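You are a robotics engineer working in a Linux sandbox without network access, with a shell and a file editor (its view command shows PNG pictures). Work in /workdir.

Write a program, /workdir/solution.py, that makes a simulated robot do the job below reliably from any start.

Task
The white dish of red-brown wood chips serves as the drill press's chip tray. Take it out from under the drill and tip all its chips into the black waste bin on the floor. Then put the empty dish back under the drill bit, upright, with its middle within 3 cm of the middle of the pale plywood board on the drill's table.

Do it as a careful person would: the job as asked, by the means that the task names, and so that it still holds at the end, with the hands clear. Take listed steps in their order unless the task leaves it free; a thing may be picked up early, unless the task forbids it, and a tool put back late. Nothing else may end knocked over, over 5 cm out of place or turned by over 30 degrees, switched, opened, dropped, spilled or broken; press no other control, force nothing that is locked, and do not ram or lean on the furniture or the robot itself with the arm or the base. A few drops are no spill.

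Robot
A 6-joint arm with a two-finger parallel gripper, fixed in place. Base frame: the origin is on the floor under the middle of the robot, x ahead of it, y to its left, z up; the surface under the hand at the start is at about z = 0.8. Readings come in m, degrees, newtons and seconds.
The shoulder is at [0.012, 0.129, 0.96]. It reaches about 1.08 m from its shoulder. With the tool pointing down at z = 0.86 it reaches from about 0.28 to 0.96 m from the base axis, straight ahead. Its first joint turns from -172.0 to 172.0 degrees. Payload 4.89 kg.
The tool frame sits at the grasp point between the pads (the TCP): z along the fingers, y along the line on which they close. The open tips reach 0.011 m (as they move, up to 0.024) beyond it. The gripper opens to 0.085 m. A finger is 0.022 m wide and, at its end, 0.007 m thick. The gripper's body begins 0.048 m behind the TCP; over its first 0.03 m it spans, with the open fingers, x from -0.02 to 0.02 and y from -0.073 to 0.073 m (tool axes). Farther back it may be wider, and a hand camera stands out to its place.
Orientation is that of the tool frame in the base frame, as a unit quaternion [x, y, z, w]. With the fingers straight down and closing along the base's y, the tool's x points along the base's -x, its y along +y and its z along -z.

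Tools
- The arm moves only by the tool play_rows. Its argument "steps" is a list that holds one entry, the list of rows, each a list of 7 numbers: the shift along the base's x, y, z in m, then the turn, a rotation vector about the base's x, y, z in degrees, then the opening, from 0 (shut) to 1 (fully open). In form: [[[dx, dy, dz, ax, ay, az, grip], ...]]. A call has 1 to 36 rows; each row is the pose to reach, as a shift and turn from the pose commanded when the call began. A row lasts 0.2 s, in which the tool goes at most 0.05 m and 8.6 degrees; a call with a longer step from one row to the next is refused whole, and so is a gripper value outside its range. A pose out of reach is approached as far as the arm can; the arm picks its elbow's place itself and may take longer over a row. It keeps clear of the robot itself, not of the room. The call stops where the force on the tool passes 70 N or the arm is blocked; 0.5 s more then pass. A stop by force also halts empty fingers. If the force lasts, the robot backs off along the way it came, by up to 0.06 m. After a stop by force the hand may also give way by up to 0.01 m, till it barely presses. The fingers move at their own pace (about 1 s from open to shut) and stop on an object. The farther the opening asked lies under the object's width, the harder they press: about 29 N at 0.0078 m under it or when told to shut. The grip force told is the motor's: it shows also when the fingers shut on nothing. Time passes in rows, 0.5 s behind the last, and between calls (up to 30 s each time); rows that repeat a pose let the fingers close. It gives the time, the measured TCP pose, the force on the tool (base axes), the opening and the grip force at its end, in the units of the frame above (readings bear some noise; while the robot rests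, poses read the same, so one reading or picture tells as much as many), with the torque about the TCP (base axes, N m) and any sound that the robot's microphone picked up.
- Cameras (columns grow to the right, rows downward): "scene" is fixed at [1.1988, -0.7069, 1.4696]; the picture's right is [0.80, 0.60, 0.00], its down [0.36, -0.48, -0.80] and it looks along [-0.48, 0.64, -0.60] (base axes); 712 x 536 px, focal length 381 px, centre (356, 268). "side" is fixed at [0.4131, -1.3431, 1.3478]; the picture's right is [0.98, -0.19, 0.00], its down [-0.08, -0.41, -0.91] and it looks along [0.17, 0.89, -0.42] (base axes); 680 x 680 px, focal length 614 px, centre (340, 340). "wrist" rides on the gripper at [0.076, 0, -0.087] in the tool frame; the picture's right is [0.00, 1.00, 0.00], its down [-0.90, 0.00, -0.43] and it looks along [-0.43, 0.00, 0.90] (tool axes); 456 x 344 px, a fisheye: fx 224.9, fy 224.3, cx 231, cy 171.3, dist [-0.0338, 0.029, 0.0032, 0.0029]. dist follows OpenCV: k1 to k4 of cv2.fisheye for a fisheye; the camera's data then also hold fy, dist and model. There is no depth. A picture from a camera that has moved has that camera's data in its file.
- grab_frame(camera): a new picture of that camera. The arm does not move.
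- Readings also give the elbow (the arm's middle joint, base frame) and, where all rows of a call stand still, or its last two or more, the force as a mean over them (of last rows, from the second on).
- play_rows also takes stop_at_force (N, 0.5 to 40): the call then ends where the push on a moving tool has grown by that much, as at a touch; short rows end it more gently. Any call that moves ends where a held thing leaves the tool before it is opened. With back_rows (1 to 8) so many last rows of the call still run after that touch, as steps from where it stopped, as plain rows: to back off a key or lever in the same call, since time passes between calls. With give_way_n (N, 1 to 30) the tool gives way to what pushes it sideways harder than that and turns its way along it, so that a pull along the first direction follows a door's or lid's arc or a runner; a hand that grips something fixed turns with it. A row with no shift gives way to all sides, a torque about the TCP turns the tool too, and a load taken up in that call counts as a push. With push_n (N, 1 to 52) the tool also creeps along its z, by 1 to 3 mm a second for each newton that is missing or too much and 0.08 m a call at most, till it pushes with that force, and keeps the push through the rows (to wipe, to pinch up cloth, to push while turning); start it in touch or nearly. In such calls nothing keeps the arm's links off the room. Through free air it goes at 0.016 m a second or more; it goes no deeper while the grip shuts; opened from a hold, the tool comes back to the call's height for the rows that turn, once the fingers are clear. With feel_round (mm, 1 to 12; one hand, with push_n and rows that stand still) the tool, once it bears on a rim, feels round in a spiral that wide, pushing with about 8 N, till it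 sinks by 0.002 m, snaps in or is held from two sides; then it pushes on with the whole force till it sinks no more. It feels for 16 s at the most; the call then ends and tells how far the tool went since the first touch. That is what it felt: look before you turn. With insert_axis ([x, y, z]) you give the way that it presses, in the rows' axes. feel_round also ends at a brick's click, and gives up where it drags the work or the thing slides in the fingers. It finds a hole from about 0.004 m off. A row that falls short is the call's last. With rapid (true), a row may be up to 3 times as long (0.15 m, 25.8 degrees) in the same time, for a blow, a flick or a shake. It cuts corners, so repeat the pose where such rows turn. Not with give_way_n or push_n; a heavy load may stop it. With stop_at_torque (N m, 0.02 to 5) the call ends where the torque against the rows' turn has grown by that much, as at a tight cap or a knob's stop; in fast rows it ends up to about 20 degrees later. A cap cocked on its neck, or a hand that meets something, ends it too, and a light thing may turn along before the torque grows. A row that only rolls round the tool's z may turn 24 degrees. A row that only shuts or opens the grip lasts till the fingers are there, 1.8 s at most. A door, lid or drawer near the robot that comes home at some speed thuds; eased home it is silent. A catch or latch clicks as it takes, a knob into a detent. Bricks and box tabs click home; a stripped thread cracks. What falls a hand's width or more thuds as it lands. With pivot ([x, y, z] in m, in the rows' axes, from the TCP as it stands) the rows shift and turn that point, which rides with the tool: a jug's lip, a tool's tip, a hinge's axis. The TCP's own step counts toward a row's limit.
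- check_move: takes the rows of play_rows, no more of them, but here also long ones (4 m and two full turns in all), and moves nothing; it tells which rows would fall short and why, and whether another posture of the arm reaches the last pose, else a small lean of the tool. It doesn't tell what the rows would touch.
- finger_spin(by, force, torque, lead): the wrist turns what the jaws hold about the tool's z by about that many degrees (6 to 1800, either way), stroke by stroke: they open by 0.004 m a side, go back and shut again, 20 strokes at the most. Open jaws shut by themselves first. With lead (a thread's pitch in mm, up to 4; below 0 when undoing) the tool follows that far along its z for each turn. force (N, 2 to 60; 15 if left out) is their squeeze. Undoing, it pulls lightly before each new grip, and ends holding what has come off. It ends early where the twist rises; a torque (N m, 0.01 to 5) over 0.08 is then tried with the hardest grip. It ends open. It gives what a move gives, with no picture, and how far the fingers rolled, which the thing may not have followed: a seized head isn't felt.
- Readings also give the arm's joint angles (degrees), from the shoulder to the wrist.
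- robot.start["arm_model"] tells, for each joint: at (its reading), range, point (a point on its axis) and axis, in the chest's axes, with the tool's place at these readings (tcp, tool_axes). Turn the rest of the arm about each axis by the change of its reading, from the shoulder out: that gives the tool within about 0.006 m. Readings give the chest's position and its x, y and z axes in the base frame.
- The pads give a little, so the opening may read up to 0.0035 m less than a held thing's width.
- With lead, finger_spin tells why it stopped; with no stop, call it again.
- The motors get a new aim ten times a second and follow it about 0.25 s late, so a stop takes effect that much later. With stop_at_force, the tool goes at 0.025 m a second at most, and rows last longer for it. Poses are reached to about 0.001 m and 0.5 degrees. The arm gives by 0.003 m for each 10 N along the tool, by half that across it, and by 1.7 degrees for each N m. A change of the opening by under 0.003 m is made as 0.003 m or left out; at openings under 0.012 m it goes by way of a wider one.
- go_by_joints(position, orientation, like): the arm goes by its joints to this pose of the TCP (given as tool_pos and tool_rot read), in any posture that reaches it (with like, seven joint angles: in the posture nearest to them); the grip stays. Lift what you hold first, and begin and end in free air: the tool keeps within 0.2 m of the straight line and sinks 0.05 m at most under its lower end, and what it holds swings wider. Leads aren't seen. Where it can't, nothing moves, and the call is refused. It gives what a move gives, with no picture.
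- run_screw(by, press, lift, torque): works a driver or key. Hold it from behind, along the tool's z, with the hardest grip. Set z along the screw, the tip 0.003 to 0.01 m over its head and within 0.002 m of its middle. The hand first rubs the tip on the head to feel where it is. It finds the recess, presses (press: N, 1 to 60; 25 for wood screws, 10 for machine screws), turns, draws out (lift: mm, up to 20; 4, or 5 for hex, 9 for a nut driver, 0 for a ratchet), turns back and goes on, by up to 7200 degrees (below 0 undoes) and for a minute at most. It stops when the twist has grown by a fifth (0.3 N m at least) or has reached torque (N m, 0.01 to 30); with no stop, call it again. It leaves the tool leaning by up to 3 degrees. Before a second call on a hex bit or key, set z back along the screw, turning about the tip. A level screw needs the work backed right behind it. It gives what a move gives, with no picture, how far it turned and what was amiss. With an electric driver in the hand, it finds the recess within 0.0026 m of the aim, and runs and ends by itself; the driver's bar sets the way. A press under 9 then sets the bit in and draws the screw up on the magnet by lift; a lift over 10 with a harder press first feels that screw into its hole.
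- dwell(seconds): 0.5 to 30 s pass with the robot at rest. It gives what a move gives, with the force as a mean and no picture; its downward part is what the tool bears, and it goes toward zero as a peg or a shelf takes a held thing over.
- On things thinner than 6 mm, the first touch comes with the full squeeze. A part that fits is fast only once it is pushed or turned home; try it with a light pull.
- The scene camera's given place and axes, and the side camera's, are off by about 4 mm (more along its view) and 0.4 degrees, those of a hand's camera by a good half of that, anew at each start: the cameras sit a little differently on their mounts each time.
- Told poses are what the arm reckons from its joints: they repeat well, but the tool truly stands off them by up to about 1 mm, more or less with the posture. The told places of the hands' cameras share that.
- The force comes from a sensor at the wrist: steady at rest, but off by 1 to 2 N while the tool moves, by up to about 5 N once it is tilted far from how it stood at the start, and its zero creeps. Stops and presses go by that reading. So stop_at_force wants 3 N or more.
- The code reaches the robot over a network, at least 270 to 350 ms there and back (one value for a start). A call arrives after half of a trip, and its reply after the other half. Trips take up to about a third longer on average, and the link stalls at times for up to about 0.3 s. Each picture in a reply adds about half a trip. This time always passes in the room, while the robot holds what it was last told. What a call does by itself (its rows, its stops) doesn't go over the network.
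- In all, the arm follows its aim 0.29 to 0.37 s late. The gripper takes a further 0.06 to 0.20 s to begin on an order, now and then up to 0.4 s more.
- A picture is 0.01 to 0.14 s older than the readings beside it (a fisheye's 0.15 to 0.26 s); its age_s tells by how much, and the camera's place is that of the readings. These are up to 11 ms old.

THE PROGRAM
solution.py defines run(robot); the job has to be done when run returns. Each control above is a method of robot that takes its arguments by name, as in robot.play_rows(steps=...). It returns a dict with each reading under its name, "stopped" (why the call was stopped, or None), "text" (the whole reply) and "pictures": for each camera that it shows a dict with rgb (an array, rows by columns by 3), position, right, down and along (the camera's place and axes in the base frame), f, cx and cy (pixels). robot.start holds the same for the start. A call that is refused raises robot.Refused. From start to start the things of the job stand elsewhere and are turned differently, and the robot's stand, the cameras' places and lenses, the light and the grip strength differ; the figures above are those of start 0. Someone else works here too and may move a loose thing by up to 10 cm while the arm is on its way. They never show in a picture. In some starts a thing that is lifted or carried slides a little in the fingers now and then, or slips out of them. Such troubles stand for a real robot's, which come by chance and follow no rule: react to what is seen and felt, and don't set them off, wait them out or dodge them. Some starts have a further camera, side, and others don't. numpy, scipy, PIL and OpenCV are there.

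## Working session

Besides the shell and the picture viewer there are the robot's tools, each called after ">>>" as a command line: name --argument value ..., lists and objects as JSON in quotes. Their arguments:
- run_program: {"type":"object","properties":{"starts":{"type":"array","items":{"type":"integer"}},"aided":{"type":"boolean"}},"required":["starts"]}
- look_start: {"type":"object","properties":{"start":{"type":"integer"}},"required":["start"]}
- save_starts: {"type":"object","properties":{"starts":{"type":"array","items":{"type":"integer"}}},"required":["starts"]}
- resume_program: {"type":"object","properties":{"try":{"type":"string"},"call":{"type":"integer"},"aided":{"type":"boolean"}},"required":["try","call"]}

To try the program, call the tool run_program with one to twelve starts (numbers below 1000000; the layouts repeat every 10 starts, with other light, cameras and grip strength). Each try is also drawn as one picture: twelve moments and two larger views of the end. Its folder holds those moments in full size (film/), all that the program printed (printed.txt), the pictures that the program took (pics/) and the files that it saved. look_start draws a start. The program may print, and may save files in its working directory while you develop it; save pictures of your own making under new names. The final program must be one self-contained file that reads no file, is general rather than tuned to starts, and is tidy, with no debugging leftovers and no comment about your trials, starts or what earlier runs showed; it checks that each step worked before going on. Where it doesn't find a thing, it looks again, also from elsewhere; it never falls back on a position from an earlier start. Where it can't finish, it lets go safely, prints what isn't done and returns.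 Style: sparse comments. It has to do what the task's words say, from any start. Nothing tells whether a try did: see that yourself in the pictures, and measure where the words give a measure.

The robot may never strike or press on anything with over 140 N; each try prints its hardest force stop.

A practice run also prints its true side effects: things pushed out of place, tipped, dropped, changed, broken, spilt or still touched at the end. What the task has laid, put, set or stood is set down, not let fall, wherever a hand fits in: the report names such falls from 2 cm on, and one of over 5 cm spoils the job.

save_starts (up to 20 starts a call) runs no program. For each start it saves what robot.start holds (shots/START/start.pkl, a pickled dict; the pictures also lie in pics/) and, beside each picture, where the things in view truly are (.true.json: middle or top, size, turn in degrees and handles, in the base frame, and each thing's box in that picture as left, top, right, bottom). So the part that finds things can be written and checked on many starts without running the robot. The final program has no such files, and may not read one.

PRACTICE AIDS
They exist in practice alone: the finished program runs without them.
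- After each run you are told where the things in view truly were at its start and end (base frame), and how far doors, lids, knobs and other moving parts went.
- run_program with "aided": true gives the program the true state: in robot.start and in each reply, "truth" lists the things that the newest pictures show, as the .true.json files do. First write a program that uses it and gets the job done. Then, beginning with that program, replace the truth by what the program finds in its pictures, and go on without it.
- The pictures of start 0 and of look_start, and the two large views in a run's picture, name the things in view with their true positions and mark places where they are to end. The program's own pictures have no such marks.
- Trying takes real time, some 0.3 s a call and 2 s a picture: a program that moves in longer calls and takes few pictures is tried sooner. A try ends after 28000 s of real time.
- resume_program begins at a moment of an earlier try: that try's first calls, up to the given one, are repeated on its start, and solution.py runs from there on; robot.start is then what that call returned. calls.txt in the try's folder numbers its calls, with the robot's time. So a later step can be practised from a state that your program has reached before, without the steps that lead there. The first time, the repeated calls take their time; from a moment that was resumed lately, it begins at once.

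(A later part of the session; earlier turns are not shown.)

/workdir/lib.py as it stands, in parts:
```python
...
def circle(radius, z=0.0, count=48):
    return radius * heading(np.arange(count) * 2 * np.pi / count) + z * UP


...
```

```bash
cd /workdir && sed -n 520,1057p solution.py
```

```text
            share = run / run[-1]
            for yaw in (least, least - np.copysign(2 * np.pi, least)):
                tilt = blend(A, pose(place(A), turn(UP, -yaw) @ B[:3, :3]), share)[:, :3, :3]
                yield run[-1] + 0.03 * abs(yaw), pose(points, turn(UP, share * yaw) @ tilt)

    def route(self, A, B, hold=None, then=None, margins=(0.04, 0.025, 0.012)):
        """The shortest way from A to B with the widest margin, after which the poses in then can be run; or None."""
        at_start, at_end = self.room(A[None], hold)[0], self.room(B[None], hold)[0]
        if at_end < -0.015:
            return None
        ways = [way for _, way in sorted(self.routes(A, B), key=lambda option: option[0])]
        for margin, way in itertools.product(margins, ways):
            needed = np.minimum(max(at_start, -0.03) + 0.15 * distance(place(way), place(A)),
                                at_end + 0.15 * distance(place(way), place(B))) - 0.005
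            room = self.room(way if then is None else np.r_[way, then], hold)
            if (room[:len(way)] > needed.clip(max=margin))[1:].all() and (room[len(way):] > 0).all():
                return way
        return None

    def grip_room(self, dish, facing):
        T = pinch(dish, facing)
        return min(self.room(np.stack([T, backed(T, STANDOFF)])).min(), 0.015)

    def grip(self, dish, facing):
        """The pinch on the standing dish, turned off the given facing as far as the room calls for."""
        offsets = np.radians(np.arange(-60, 61, 10))
        return pinch(dish, facing + max(offsets, key=lambda by: self.grip_room(dish, facing + by) - 0.006 * abs(by)))

    def tipping(self, hold, height, short, toward, twist):
        """Tool poses that tip the dish over its far lip, with the lip over the bin."""
        angles = np.linspace(0, TIP, 20)
        outward = azimuth(self.bin - self.origin)
        yaws = outward + toward + twist * (1 - angles / TIP)
        R = turn(UP, yaws) @ turn([0, 1, 0], angles)
        still_calm = np.clip(1 - angles / np.radians(40), 0, 1)
        lips = self.bin + (BIN_H + height) * UP - 0.015 * heading(yaws)
        lips -= (short + 0.03 * still_calm)[:, None] * heading(outward)
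        return pose(lips - R @ [DISH_R, 0, DISH_H], R) @ np.linalg.inv(hold)

    def pour(self, start, hold):
        """(Way to the bin, tipping poses), as low and as well centred as the arm allows."""
        options = itertools.product(np.arange(0.18, 0.55, 0.04), (0, 0.025, 0.05, 0.075),
                                    np.radians(np.arange(140, 300, 10)), np.radians([0, 40, -40, 80, -80]))
        for option in sorted(options, key=lambda o: o[0] + 2 * o[1] + 40 * o[1]**2 + 0.02 * abs(o[3])):
            tip = self.tipping(hold, *option)
            if all(self.room(poses, hold).min() > self.pour_margin for poses in (tip[[0, 10, -1]], tip)):
                way = self.route(start, tip[0], hold, then=tip)
                if way is not None:
                    return way, tip
        raise Trouble("the bin is out of reach")

    def rolling(self, tip, hold):
        """Poses that roll the hand about its own axis at the end of a tip, toward the side with more room."""
        rolls = []
        for sense in (1, -1):
            roll = tip[-1] @ pose(np.zeros(3), turn(UP, sense * np.radians(np.arange(0, 121, 10))))
            free = self.room(np.r_[tip, roll], hold)[len(tip) + 1:] > self.pour_margin - 0.01
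            rolls.append(roll[:1 + np.cumprod(free).sum()])
        return max(rolls, key=len)


# ---------------------------------------------------------------- moving

def legs(path, speed, spin, seconds):
    """The rows along a path, split into calls of about so many seconds that each start and end gently."""
    turns = np.degrees(np.linalg.norm(rotation_between(path[:-1], path[1:]), axis=1))
    clock = np.r_[0, np.cumsum(np.maximum(step_lengths(path) / speed, turns / spin) + 1e-6)]
    calls = int(np.ceil(clock[-1] / seconds))
    cruise = int(np.ceil(clock[-1] / calls / 0.2))
    ramp = min(4, (cruise + 1) // 2)
    rows = np.arange(1, cruise + ramp + 1)
    pace = np.minimum(np.minimum(rows, rows[::-1]), ramp + 1)
    for call in range(calls):
        at = np.interp((call + np.cumsum(pace) / pace.sum()) * clock[-1] / calls, clock, np.arange(len(path)))
        index = np.minimum(at.astype(int), len(path) - 2)
        yield blend(path[index], path[index + 1], at - index)


class Arm:
    def __init__(self, robot):
        self.robot, self.last = robot, robot.start
        self.opening = STRADDLE
        self.mount = fit_mount(View(robot.start["pictures"]["wrist"]), self.pose, robot.start["width"])

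    @property
    def pose(self):
        return pose(self.last["tool_pos"], Rotation.from_quat(self.last["tool_rot"]).as_matrix())

    @property
    def pinching(self):
        return 0.0025 < self.last["width"] < 0.011

    def play(self, poses, **options):
        here = self.pose
        rows = np.c_[place(poses) - place(here), np.degrees(rotation_between(here, poses)),
                     np.full(len(poses), self.opening / JAW)]
        self.last = self.robot.play_rows(steps=[rows.round(5).tolist()], **options)

    def set_opening(self, opening):
        self.opening = opening
        self.play(self.pose[None])

    def step(self, rows, **options):
        """Runs one call; tells whether the tool got to its end."""
        self.play(rows, **options)
        if self.opening == 0 and not self.pinching:
            raise Lost
        missed = distance(place(self.pose), place(rows[-1])) > 0.01
        missed |= np.linalg.norm(rotation_between(self.pose, rows[-1])) > np.radians(5)
        return not (self.last["stopped"] or missed)

    def strides(self, path, speed=0.15, spin=30.0, seconds=5.0):
        """Follows the path, and yields after each call."""
        for rows in legs(np.array([self.pose, *path]), speed, spin, seconds):
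            if not self.step(rows):
                raise Stopped("the arm was stopped on its way")
            yield

    def follow(self, path, **pace):
        for _ in self.strides(path, **pace):
            pass

    def feel(self, path, speed, force=4.0):
        """Creeps along the path; tells whether something was touched."""
        calls = legs(np.array([self.pose, *path]), speed, 10, 6)
        return not all(self.step(rows, stop_at_force=force) for rows in calls)

    def picture(self, camera):
        return self.robot.grab_frame(camera=camera)["pictures"][camera]

    def look(self):
        camera = self.picture("wrist")
        return View({**camera, "position": camera["position"] + self.pose[:3, :3] @ self.mount}, self.pose)


# ---------------------------------------------------------------- the job

class Job:
    def __init__(self, robot):
        self.robot, self.arm, self.plan = robot, Arm(robot), Planner(robot.start)
        self.board = None
        self.bench_spot = None
        self.dish = self.facing = None
        self.hold = None
        self.slide = self.first_slide = 0.0
        self.pours = 0
        self.just_poured = False
        self.chips_left = True

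    def by_board(self, along, inward, up):
        return apply(self.plan.board, np.array([[along, inward, up]]))[0]

    @property
    def inward(self):
        return azimuth(self.plan.board[:3, 1])

    @property
    def needs_pour(self):
        return self.chips_left and self.pours < MAX_POURS

    @property
    def dish_is_home(self):
        return self.hold is None and self.dish is not None and distance(self.dish, self.board[:3]) < 0.017

    def on_bench(self, spot):
        return spot[2] < self.board[2] - BENCH_BELOW_BOARD / 2

    def way_to(self, goal):
        return self.plan.route(self.arm.pose, goal, self.hold)

    def travel(self, *goals, speed=0.2):
        """Takes the free hand to the first of the goals that the arm can reach; tells whether there was one."""
        for goal in goals:
            way = self.way_to(goal)
            if way is not None and all(self.arm.step(rows) for rows in legs(way, speed, 30.0, 5.0)):
                return True
            if way is not None and self.arm.last["stopped"]:
                raise Stopped("the arm was stopped on its way")
        return False

    # ------------------------------------------------------------ finding

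    def lookouts(self, along, back, up):
        poses = [leaning(self.by_board(along - 0.025, closer - back, up), self.inward, np.radians(lean))
                 for closer in (0, 0.03) for lean in (20, 10, 0)]
        return [T for T in poses if self.plan.room(T[None])[0] > 0.015]

    def scan_poses(self):
        return [leaning(self.plan.origin + 0.47 * heading(angle) + 0.27 * UP, angle, np.radians(8))
                for angle in np.radians([45, 85, 5, -35, -75])]

    def find_board(self):
        """Measures the board from two places; gives the nearer view."""
        _, hint = spot_board(View(self.robot.start["pictures"]["scene"]), self.plan.origin)
        stations = [[T] for T in self.scan_poses()]
        if hint is not None:
            self.plan.board = board_pose(hint)
            stations.insert(0, self.lookouts(0, 0.27, 0.25))
        for goals in stations:
            arrived = self.travel(*goals)
            self.plan.board = None
            if not arrived:
                continue
            far = self.arm.look()
            score, guess = spot_board(far, self.plan.origin)
            if score < 0.2:
                continue
            guess, agreement = fit_board([far], guess)
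            self.plan.board = board_pose(guess)
            if agreement < 0.6 or not self.travel(*self.lookouts(0, 0.2, 0.17)):
                self.plan.board = None
                continue
            near = self.arm.look()
            self.board, agreement = fit_board([far, near], guess)
            if agreement > 0.6:
                self.plan.board = board_pose(self.board)
                spots = [self.by_board(along, -0.32, -BENCH_BELOW_BOARD) for along in (0.15, 0.1, 0.05, 0)]
                self.bench_spot = next((spot for spot in spots if is_bare(far, spot)), None)
                return near
        raise Trouble("the board wasn't found")

    def fixed_views(self):
        return [View(self.arm.picture(name)) for name in self.robot.start["pictures"] if name != "wrist"]

    def find_bin(self):
        score, at = spot_bin(self.fixed_views(), self.plan.origin, 1.2)
        stations = self.scan_poses()[::-1] if self.hold is None else []
        while score < 0.25 and stations:
            if self.travel(stations.pop(0)):
                score, at = spot_bin([self.arm.look()], self.plan.origin, 1.2)
        if score < 0.25:
            raise Trouble("the bin wasn't found")
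        self.plan.bin = at

    def sight_dish(self, view, near, radius):
        """Looks for the standing dish about near, and notes its place if it is there."""
        if self.pours:
            score, at = fit_empty(view, near, radius)
        else:
            score, at = spot_chips(view, near, radius)
            if score < 0.25:
                return False
            score, at = fit_standing(view, at, 0.02)
        if score < DISH_SEEN:
            return False
        self.dish = at
        return True

    def find_dish(self):
        """Looks over the drill's table and the bench, first where the dish was last."""
        stations = [(self.by_board(along, 0, 0), self.lookouts(along, 0.2, 0.17)) for along in (0, -0.09, 0.09)]
        if self.dish is not None:
            if self.on_bench(self.dish):
                for side in (0, 120, 240):
                    facings = self.facing + np.radians(side + np.array([0, 40, -40]))
                    goals = [leaning(self.dish + 0.16 * UP - 0.1 * heading(f), f, LEAN / 2) for f in facings]
                    stations.append((self.dish, [T for T in goals if self.plan.room(T[None])[0] > 0.015]))
            stations.sort(key=lambda station: distance(station[0], self.dish))
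        for near, goals in stations:
            if self.travel(*goals) and self.sight_dish(self.arm.look(), near, 0.18):
                self.facing = azimuth(self.arm.pose[:3, 0]) + np.pi / 2
                return
        raise Trouble("the dish wasn't found")

    # ------------------------------------------------------------ gripping

    def take(self):
        """Comes up to the dish in stages, with a look after each, and grips it."""
        sidesteps = itertools.cycle(np.radians([-20, 30, -30, 20]))
        for stage in range(16):
            grip = self.plan.grip(self.dish, self.facing)
            ready = backed(grip, STANDOFF)
            off = distance(place(self.arm.pose), place(ready))
            if stage and off < 0.005:
                if self.close_on(grip):
                    return
                self.facing = azimuth(grip[:3, 2]) + next(sidesteps)
            else:
                perch = shifted(ready, 0.03 * UP - 0.05 * heading(azimuth(grip[:3, 2])))
                if not self.travel(ready if off < 0.085 else perch, speed=0.12):
                    self.find_dish()
                    continue
            view = self.arm.look()
            radii = [0.13] if self.pours else [0.02, 0.13]
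            if not any(self.sight_dish(view, self.dish, radius) for radius in radii):
                self.find_dish()
        raise Trouble("the dish couldn't be gripped")

    def close_on(self, grip):
        ready = backed(grip, STANDOFF)
        if not self.arm.feel([ready, backed(grip, BITE - 0.009)], 0.025):
            self.arm.set_opening(SLIM)
            # The board lies loose on its mat, so the outer fingertip must not reach it.
            if self.sink_to(grip if self.on_bench(self.dish) else backed(grip, OFF_BOARD)):
                self.arm.set_opening(0)
                score, slip = fit_slip(self.arm.look(), 0.0)
                if self.arm.pinching and score > HOLD_SEEN:
                    self.hold, self.slide, self.first_slide = slid_hold(slip), slip[0], np.clip(slip[0], 0, 0.007)
                    return True
            self.arm.set_opening(STRADDLE)
        self.arm.follow([ready], speed=0.04)
        return False

    def sink_to(self, grip):
        """Runs the inner pad down the wall, so that few chips get caught behind it; tells whether it got there."""
        def way_left():
            return (place(grip) - place(self.arm.pose)) @ grip[:3, 2]

        for outward in (0.003, 0.001, 0.0):
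            goal = shifted(grip, outward * grip[:3, 1])
            if self.arm.feel([backed(goal, way_left()), goal], 0.012, force=5.0):
                self.arm.follow([backed(self.arm.pose, 0.0015)], speed=0.02)
            if way_left() < 0.004:
                return True
        return False

    def check_hold(self, limit):
        """Measures how the dish lies in the fingers; gives the view past it."""
        view = self.arm.look()
        score, slip = fit_slip(view, self.slide)
        if score > HOLD_SEEN:
            self.hold, self.slide = slid_hold(slip), slip[0]
        if self.slide - self.first_slide > limit:
            raise Regrip
        return View(view.camera, view.tool, self.hold)

    def held_at(self, spot, facing):
        return pose(spot, turn(UP, facing)) @ np.linalg.inv(self.hold)

    def over_table(self):
        return (place(self.arm.pose @ self.hold) - place(self.plan.board)) @ heading(self.inward) > -0.12

    def lift_out(self):
        """Lifts the dish; from the drill's table it is first drawn out low, under the bit."""
        start = self.arm.pose
        self.arm.follow([shifted(start, LIFT * UP)], speed=0.03)
        if self.over_table():
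            depth = (self.dish - place(self.plan.board)) @ heading(self.inward)
            back = heading(self.inward)
            self.arm.follow([shifted(start, LIFT * UP - max(depth + 0.05, 0) * back)], speed=0.06)
            self.check_hold(SOME_SLIDE)
            self.arm.follow([shifted(self.arm.pose, 0.04 * UP - 0.07 * back)], speed=0.08)
        else:
            self.arm.follow([shifted(start, 0.05 * UP)], speed=0.08)
        self.check_hold(SOME_SLIDE)

    def set_down(self, spot, facing):
        """Lowers the dish from just over the spot until it stands, lets go and draws the fingers out."""
        if not self.arm.feel([self.held_at(spot - 0.018 * UP, facing)], 0.008):
            raise Trouble("nothing was felt under the dish")
        standing = self.arm.pose @ self.hold
        self.dish, self.facing = np.r_[place(standing)[:2], spot[2]], azimuth(standing[:3, 0])
        self.hold = None
        self.arm.set_opening(STRADDLE)
        self.arm.follow([backed(self.arm.pose, STANDOFF - self.slide)], speed=0.04)
        # The inner pad holds some chips back during a pour, so the next grip goes elsewhere on the rim.
        if self.just_poured:
            self.just_poured = False
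            self.facing = max(self.facing + np.radians([-45, 45]), key=lambda f: self.plan.grip_room(self.dish, f))

    def rest(self):
        """Stands the dish on the bench, or on the board if that is much nearer."""
        here = self.arm.pose @ self.hold
        along = (place(here) - place(self.plan.board)) @ self.plan.board[:3, 0]
        options = [(self.by_board(np.clip(along, -0.07, 0.07), -0.035, 0), self.inward + offset)
                   for offset in np.radians([0, 30, -30])]
        if self.bench_spot is not None:
            options += [(self.bench_spot, azimuth(here[:3, 0]) + offset) for offset in np.radians(range(0, 360, 20))]

        def effort(option):
            spot, facing = option
            turning = abs(wrap(facing - azimuth(here[:3, 0])))
            return distance(spot, place(here)) + 0.05 * turning - 0.12 * self.on_bench(spot)

        for spot, facing in sorted(options, key=effort):
            roomy = self.plan.grip_room(spot, facing) > 0.012
            way = self.way_to(self.held_at(spot + 0.02 * UP, facing)) if roomy else None
            if way is not None:
                for _ in self.arm.strides(way, seconds=3):
                    self.check_hold(np.inf)
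                self.set_down(spot, facing)
                return
        raise Trouble("no place to stand the dish could be reached")

    def recover(self):
        """After the dish has slipped out: looks for it on the surface below."""
        below = place(self.arm.pose @ self.hold)
        self.facing = azimuth(self.arm.pose[:3, 2])
        on_table = self.over_table()
        self.hold = None
        self.arm.set_opening(STRADDLE)
        self.arm.follow([backed(self.arm.pose, 0.035)], speed=0.04)
        below[2] = place(self.plan.board)[2] - (0 if on_table else BENCH_BELOW_BOARD)
        if not self.sight_dish(self.arm.look(), below, 0.13):
            self.find_dish()

    # ------------------------------------------------------------ emptying

    def sight_bin(self, view):
        if distance(view.position[:2], self.plan.bin[:2]) > 0.35:
            return False
        score, at = spot_bin([view], self.plan.bin, 0.16)
        if score > BIN_SEEN:
            self.plan.bin = at
        return score > BIN_SEEN

    def go_to_bin(self):
        """Carries the dish over the bin, as the hand camera sees it; gives the poses that tip it there."""
        for _ in range(6):
            aim = self.plan.bin
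            way, tip = self.plan.pour(self.arm.pose, self.hold)
            for _ in self.arm.strides(way, seconds=1.6):
                seen = self.sight_bin(self.check_hold(SOME_SLIDE))
                if distance(self.plan.bin, aim) > 0.02:
                    break
            else:
                if seen:
                    return tip
                self.find_bin()
        raise Trouble("the bin wasn't seen under the dish")

    def tip_out(self, tip):
        self.arm.follow(tip[:10], speed=0.1, spin=25)
        self.arm.follow(tip[10:], speed=0.1, spin=15)
        self.arm.follow([shifted(tip[-1], 0.012 * (k % 2) * UP) for k in range(1, 9)], speed=0.06)
        if self.pours:
            # Single chips cling to the wall until it overhangs.
            roll = self.plan.rolling(tip, self.hold)
            self.arm.follow(roll, spin=35)
            self.arm.follow(roll[::-1], spin=35)

    def empty(self):
        tip = self.go_to_bin()
        try:
            self.tip_out(tip)
        except Stopped:
            self.plan.pour_margin += 0.02
            tip = tip[:1 + distance(place(tip), place(self.arm.pose)).argmin()]
        self.pours, self.just_poured = self.pours + 1, True
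        self.arm.follow(tip[::-1], speed=0.12)
        view = self.check_hold(np.inf)
        self.chips_left = self.pours == 1 or chips_seen(View(view.camera), view.tool @ self.hold) > CHIP_SEEN
        if self.needs_pour:
            raise Regrip

    # ------------------------------------------------------------ putting back

    def remeasure_board(self, view):
        """Looks for the board where it was, and all about."""
        span = np.arange(-0.12, 0.13, 0.01)
        about = self.board + lattice(span, span, [0.0], np.radians(np.arange(-30, 31, 6)))
        guesses = self.board, about[scored(lambda p: board_patch(view, p, 8), about).argmax()]
        board, agreement = max((fit_board([view], guess, level=True) for guess in guesses), key=lambda fit: fit[1])
        if agreement > 0.6:
            self.board = board

    def bench_is_nearer(self):
        here = place(self.arm.pose @ self.hold)
        return self.bench_spot is not None and distance(here, self.bench_spot) + 0.12 < distance(here, self.board[:3])

    def put_back(self):
        facing = self.inward
        way = self.way_to(self.held_at(self.by_board(0, -0.15, 0.05), facing))
        if way is None:
            raise Trouble("no way back to the drill")
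        for _ in self.arm.strides(way, seconds=1.6):
            view = self.check_hold(SOME_SLIDE if self.bench_is_nearer() else np.inf)
        self.remeasure_board(view)
        middle = self.board[:3]
        self.arm.follow([self.held_at(middle + LIFT * UP - 0.05 * heading(facing), facing)], speed=0.08)
        self.check_hold(MUCH_SLIDE)
        level = self.held_at(middle + LIFT * UP - 0.05 * heading(facing), facing)
        if self.arm.feel([level, shifted(level, 0.05 * heading(facing))], 0.025, force=6.0):
            self.arm.follow([level], speed=0.04)
            raise Regrip
        self.set_down(middle, facing)

    def inspect(self):
        """Whether the dish stands empty on the middle of the board; if so, the hand is left well clear."""
        view = self.arm.look()
        if self.sight_dish(view, self.dish, 0.02):
            whole, standing = View(view.camera), pose(self.dish)
            self.chips_left = strays_seen(whole, standing) > 1 or chips_seen(whole, standing) > CHIP_SEEN
        if self.needs_pour:
            return False
        if not self.travel(*self.lookouts(0, 0.2, 0.17)):
            raise Trouble("the hand can't leave the drill")
        view = self.arm.look()
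        self.remeasure_board(view)
        if not self.sight_dish(view, self.dish, 0.15):
            self.find_dish()
        return self.dish_is_home

    def work(self):
        self.arm.set_opening(STRADDLE)
        view = self.find_board()
        self.find_bin()
        self.facing = self.inward
        if not self.sight_dish(view, place(self.plan.board), 0.2):
            self.find_dish()
        for _ in range(30):
            try:
                if self.hold is not None:
                    self.rest()
                self.take()
                self.lift_out()
                if self.needs_pour:
                    self.empty()
                self.put_back()
                if self.inspect():
                    return
            except Regrip:
                pass
            except Lost:
                self.recover()
        raise Trouble("the dish won't stay in the fingers")

    def give_up(self):
        if self.hold is not None:
            self.rest()
        if self.plan.board is not None:
            self.travel(*self.lookouts(0, 0.27, 0.25))


def run(robot):
    job = Job(robot)
    try:
        job.work()
    except (Trouble, robot.Refused) as trouble:
        print(f"Giving up: {trouble}.")
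        try:
            job.give_up()
        except (Trouble, Lost, robot.Refused):
            print("The dish couldn't be stood down safely.")
    if job.chips_left:
        print("Not done: chips are left in the dish.")
    if not job.dish_is_home:
        print("Not done: the dish isn't on the middle of the board.")
```

```bash
cd /workdir && cat > dev/strays.py <<'E'
import sys,glob,cv2,numpy as np
def red(a):
    a=a.astype(np.float32); return np.log((a[...,2]+4)/(a[...,1]+4))
tiles=[]
for d in sys.argv[2:]:
    fs=sorted(glob.glob(d+'/film/*.png'))
    a,b=cv2.imread(fs[0]),cv2.imread(fs[-1])
    diff=red(b)-cv2.dilate(red(a),np.ones((3,3),np.uint8))
    m=((diff>0.12)&(b[...,2]>45)&(red(b)>0.2)).astype(np.uint8)
    n,lab,st,c=cv2.connectedComponentsWithStats(m)
    out=cv2.resize(b,None,fx=2,fy=2,interpolation=cv2.INTER_CUBIC); k=0
    for i in range(1,n):
        if st[i,4]<=14:
            k+=1; cv2.circle(out,(int(c[i,0]*2+1),int(c[i,1]*2+1)),12,(0,255,0),1)
    cv2.putText(out,d.split('/')[-1]+' %d'%k,(120,30),0,0.9,(0,255,255),2)
    print(d,k)
    tiles.append(out[:,100:1180])
while len(tiles)%2: tiles.append(0*tiles[0])
for j in range(0,len(tiles),4):
    t=tiles[j:j+4]
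    cv2.imwrite('%s%d.png'%(sys.argv[1],j//4),np.vstack([np.hstack(t[i:i+2]) for i in range(0,len(t),2)]))
E
python3 dev/strays.py pics/st runs/038_start442*; ls runs/038_start4428/pics/*wrist.png | xargs -n1 basename | tr '\n' ' '; ls dev; cat dev/log.py
```

```text
runs/038_start4420 11
runs/038_start4421 19
runs/038_start4422 13
runs/038_start4423 7
runs/038_start4424 9
runs/038_start4425 15
runs/038_start4426 9
runs/038_start4427 9
runs/038_start4428 15
runs/038_start4429 6
000_wrist.png 004_wrist.png 006_wrist.png 010_wrist.png 013_wrist.png 019_wrist.png 023_wrist.png 025_wrist.png 028_wrist.png 030_wrist.png 033_wrist.png 035_wrist.png 038_wrist.png 040_wrist.png 043_wrist.png 050_wrist.png 059_wrist.png 063_wrist.png 065_wrist.png 068_wrist.png 070_wrist.png 073_wrist.png 075_wrist.png 081_wrist.png 088_wrist.png 091_wrist.png 094_wrist.png 096_wrist.png 099_wrist.png 101_wrist.png 108_wrist.png 111_wrist.png 113_wrist.png 123_wrist.png 131_wrist.png 134_wrist.png 136_wrist.png 139_wrist.png 141_wrist.png 143_wrist.png 145_wrist.png 148_wrist.png 150_wrist.png 152_wrist.png 154_wrist.png 163_wrist.png 166_wrist.png 168_wrist.png 170_wrist.png 172_wrist.png 175_wrist.png 177_wrist.png 179_wrist.png 181_wrist.png 187_wrist.png 189_wrist.png 191_wrist.png 193_wrist.png 199_wrist.png 202_wrist.png 204_wrist.png 206_wrist.png 209_wrist.png 214_wrist.png 216_wrist.png explore1.py
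explore2.py
explore3.py
explore4.py
log.py
motion.py
plan.py
strays.py
x1.py


import pickle as _pk, time as _time, functools as _ft
np.set_printoptions(linewidth=220, suppress=True, precision=4)
_REC = []
_S = {}
def _truth(name):
    return _S.get(name)
class _Robot:
    def __init__(self, robot):
        self._r = robot; self.start = robot.start; self.Refused = robot.Refused; self.n = 0; self._note(robot.start); self.t = 0
    def _note(self, r):
        for t in r.get("truth", []) or []:
            _S[t["name"]] = t
        _S["fresh"] = [t["name"] for t in r.get("truth", []) or []]
    def __getattr__(self, name):
        def call(**kw):
            r = getattr(self._r, name)(**kw); self.n += 1; self._note(r); self.t = r.get("time_s", self.t)
            if name == "grab_frame":
                _REC.append(dict(n=self.n, camera=kw["camera"], tag=_S.get("tag"), tool=_S["job"].arm.pose, truth={k: _S[k] for k in _S["fresh"]}, emptied=_S["job"].pours > 0, hold=_S["job"].hold))
            elif name == "play_rows":
                odd = [l[:150] for l in r["text"].split("\n") if any(w in l for w in ("reach", "heard", "sound"))]
                if r["stopped"] or odd or "short" in r["text"]:
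                    print("   [%d]" % self.n, (r["stopped"] or "")[:90], r["contact_force"], r["width"], odd)
            return r
        return call
def _dish():
    d = _truth("oil dish")
    if d is None: return ""
    T = _S["job"].arm.pose
    return "true rel %s tilt %s foot %s%s" % (((np.array(d["centre"]) - T[:3, 3]) @ T[:3, :3] * 1000).round(1), d["tilt"], d["foot_top_z"][0], "" if "oil dish" in _S["fresh"] else " (stale)")
def _wrap_method(name):
    f = getattr(Job, name)
    def g(self, *a, **k):
        print("%s [%d] t=%.0f" % (name, self.robot.n, self.robot.t), np.round(place(self.arm.pose), 3)); old = _S.get("tag"); _S["tag"] = name
        try:
            return f(self, *a, **k)
        except Exception as e:
            if not getattr(e, "told", 0): print("   !!", name, type(e).__name__, e); e.told = 1
            raise
        finally:
            _S["tag"] = old
    setattr(Job, name, g)
for _n in "find_board find_bin find_dish take close_on lift_out set_down rest recover go_to_bin empty put_back inspect give_up".split():
    _wrap_method(_n)
def _wrap_fn(name, text):
    f = globals()[name]
    def g(*a, **k):
        r = f(*a, **k); print("   [%d] %s" % (_S["robot"].n, name), text(r, a)); return r
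    globals()[name] = g
def _err(p, name, key):
    t = _truth(name)
    return "" if t is None or p is None else "err %s" % ((p[:3] - np.array(t[key])) * 1000).round(1)[:3 if key == "top" else 2]
_wrap_fn("spot_board", lambda r, a: "%.2f %s %s" % (r[0], r[1], _err(r[1], "plywood backer board", "top")))
_wrap_fn("fit_board", lambda r, a: "%.2f %s %s" % (r[1], r[0], _err(r[0], "plywood backer board", "top")))
_wrap_fn("spot_bin", lambda r, a: "%.2f %s %s" % (r[0], r[1], _err(r[1], "waste bin", "centre")))
_wrap_fn("spot_chips", lambda r, a: "%.2f %s %s" % (r[0], r[1], _err(r[1], "oil dish", "centre")))
_wrap_fn("fit_standing", lambda r, a: "%.2f %s %s" % (r[0], r[1], _err(r[1], "oil dish", "centre")))
_wrap_fn("fit_slip", lambda r, a: "%.2f slide %.1f %s est rel %s w %s %s at %s" % (r[0], r[1][0] * 1000, np.degrees(r[1][1:]).round(1), (apply(slid_hold(r[1]), np.array([[0, 0, DISH_H / 2]]))[0] * 1000).round(1), _S["job"].arm.last["width"], _dish(), place(_S["job"].arm.pose).round(2)))
_wrap_fn("chips_seen", lambda r, a: "%.4f" % r)
_wrap_fn("strays_seen", lambda r, a: r)
_wrap_fn("fit_mount", lambda r, a: r * 1000)
_wrap_fn("is_bare", lambda r, a: r)
_tipping, _pour = Planner.tipping, Planner.pour
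def _t(self, hold, *o):
    _S["option"] = o; return _tipping(self, hold, *o)
def _p(self, *a):
    way, tip = _pour(self, *a)
    o = _S["option"]; print("   pour", np.round(o[:2], 3), np.degrees(o[2:]).round(), "way %.2f" % step_lengths(way).sum()); return way, tip
Planner.tipping, Planner.pour = _t, _p
_init = Job.__init__
def _i(self, robot):
    _init(self, robot); _S["job"] = self
Job.__init__ = _i
_run = run
def run(robot):
    _S.clear(); _REC.clear()
    r = _S['robot'] = _Robot(robot)
    import sys; out = sys.stdout; sys.stdout = open('log.txt', 'w')
    try:
        _run(r)
    finally:
        print("END t=%.0f calls %d" % (r.t, r.n))
        sys.stdout.close(); sys.stdout = out
        print("".join(l for l in open("log.txt") if l.startswith(("END", "Not", "The", "Giv")) or "strays" in l))
        _pk.dump(_REC, open("rec.pkl", "wb"))
_step = Arm.step
def _st(self, rows, **o):
    ok = _step(self, rows, **o)
    if not ok and not o:
        print("   MISSED", (place(self.pose) - place(rows[-1])).round(3), np.degrees(rotation_between(self.pose, rows[-1])).round(1), self.last["text"][:900].replace("\n", " | "))
        print("   planned q", np.degrees(_S["job"].plan.posture(rows)[0][[0, -1]]).round())
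    return ok
Arm.step = _st
_play = Arm.play
def _pl(self, poses, **o):
    _play(self, poses, **o)
    if _S.get("tag") in ("close_on", "set_down"):
        L = self.last; print("      call %d open %.3f -> w %.4f F %s T %s g %.0f at %s %s" % (self.robot.n, self.opening, L["width"], L["contact_force"], L["wrist_torque"], L["grasp_force"], np.round(L["tool_pos"], 4), "STOP" if L["stopped"] else ""))
Arm.play = _pl
```

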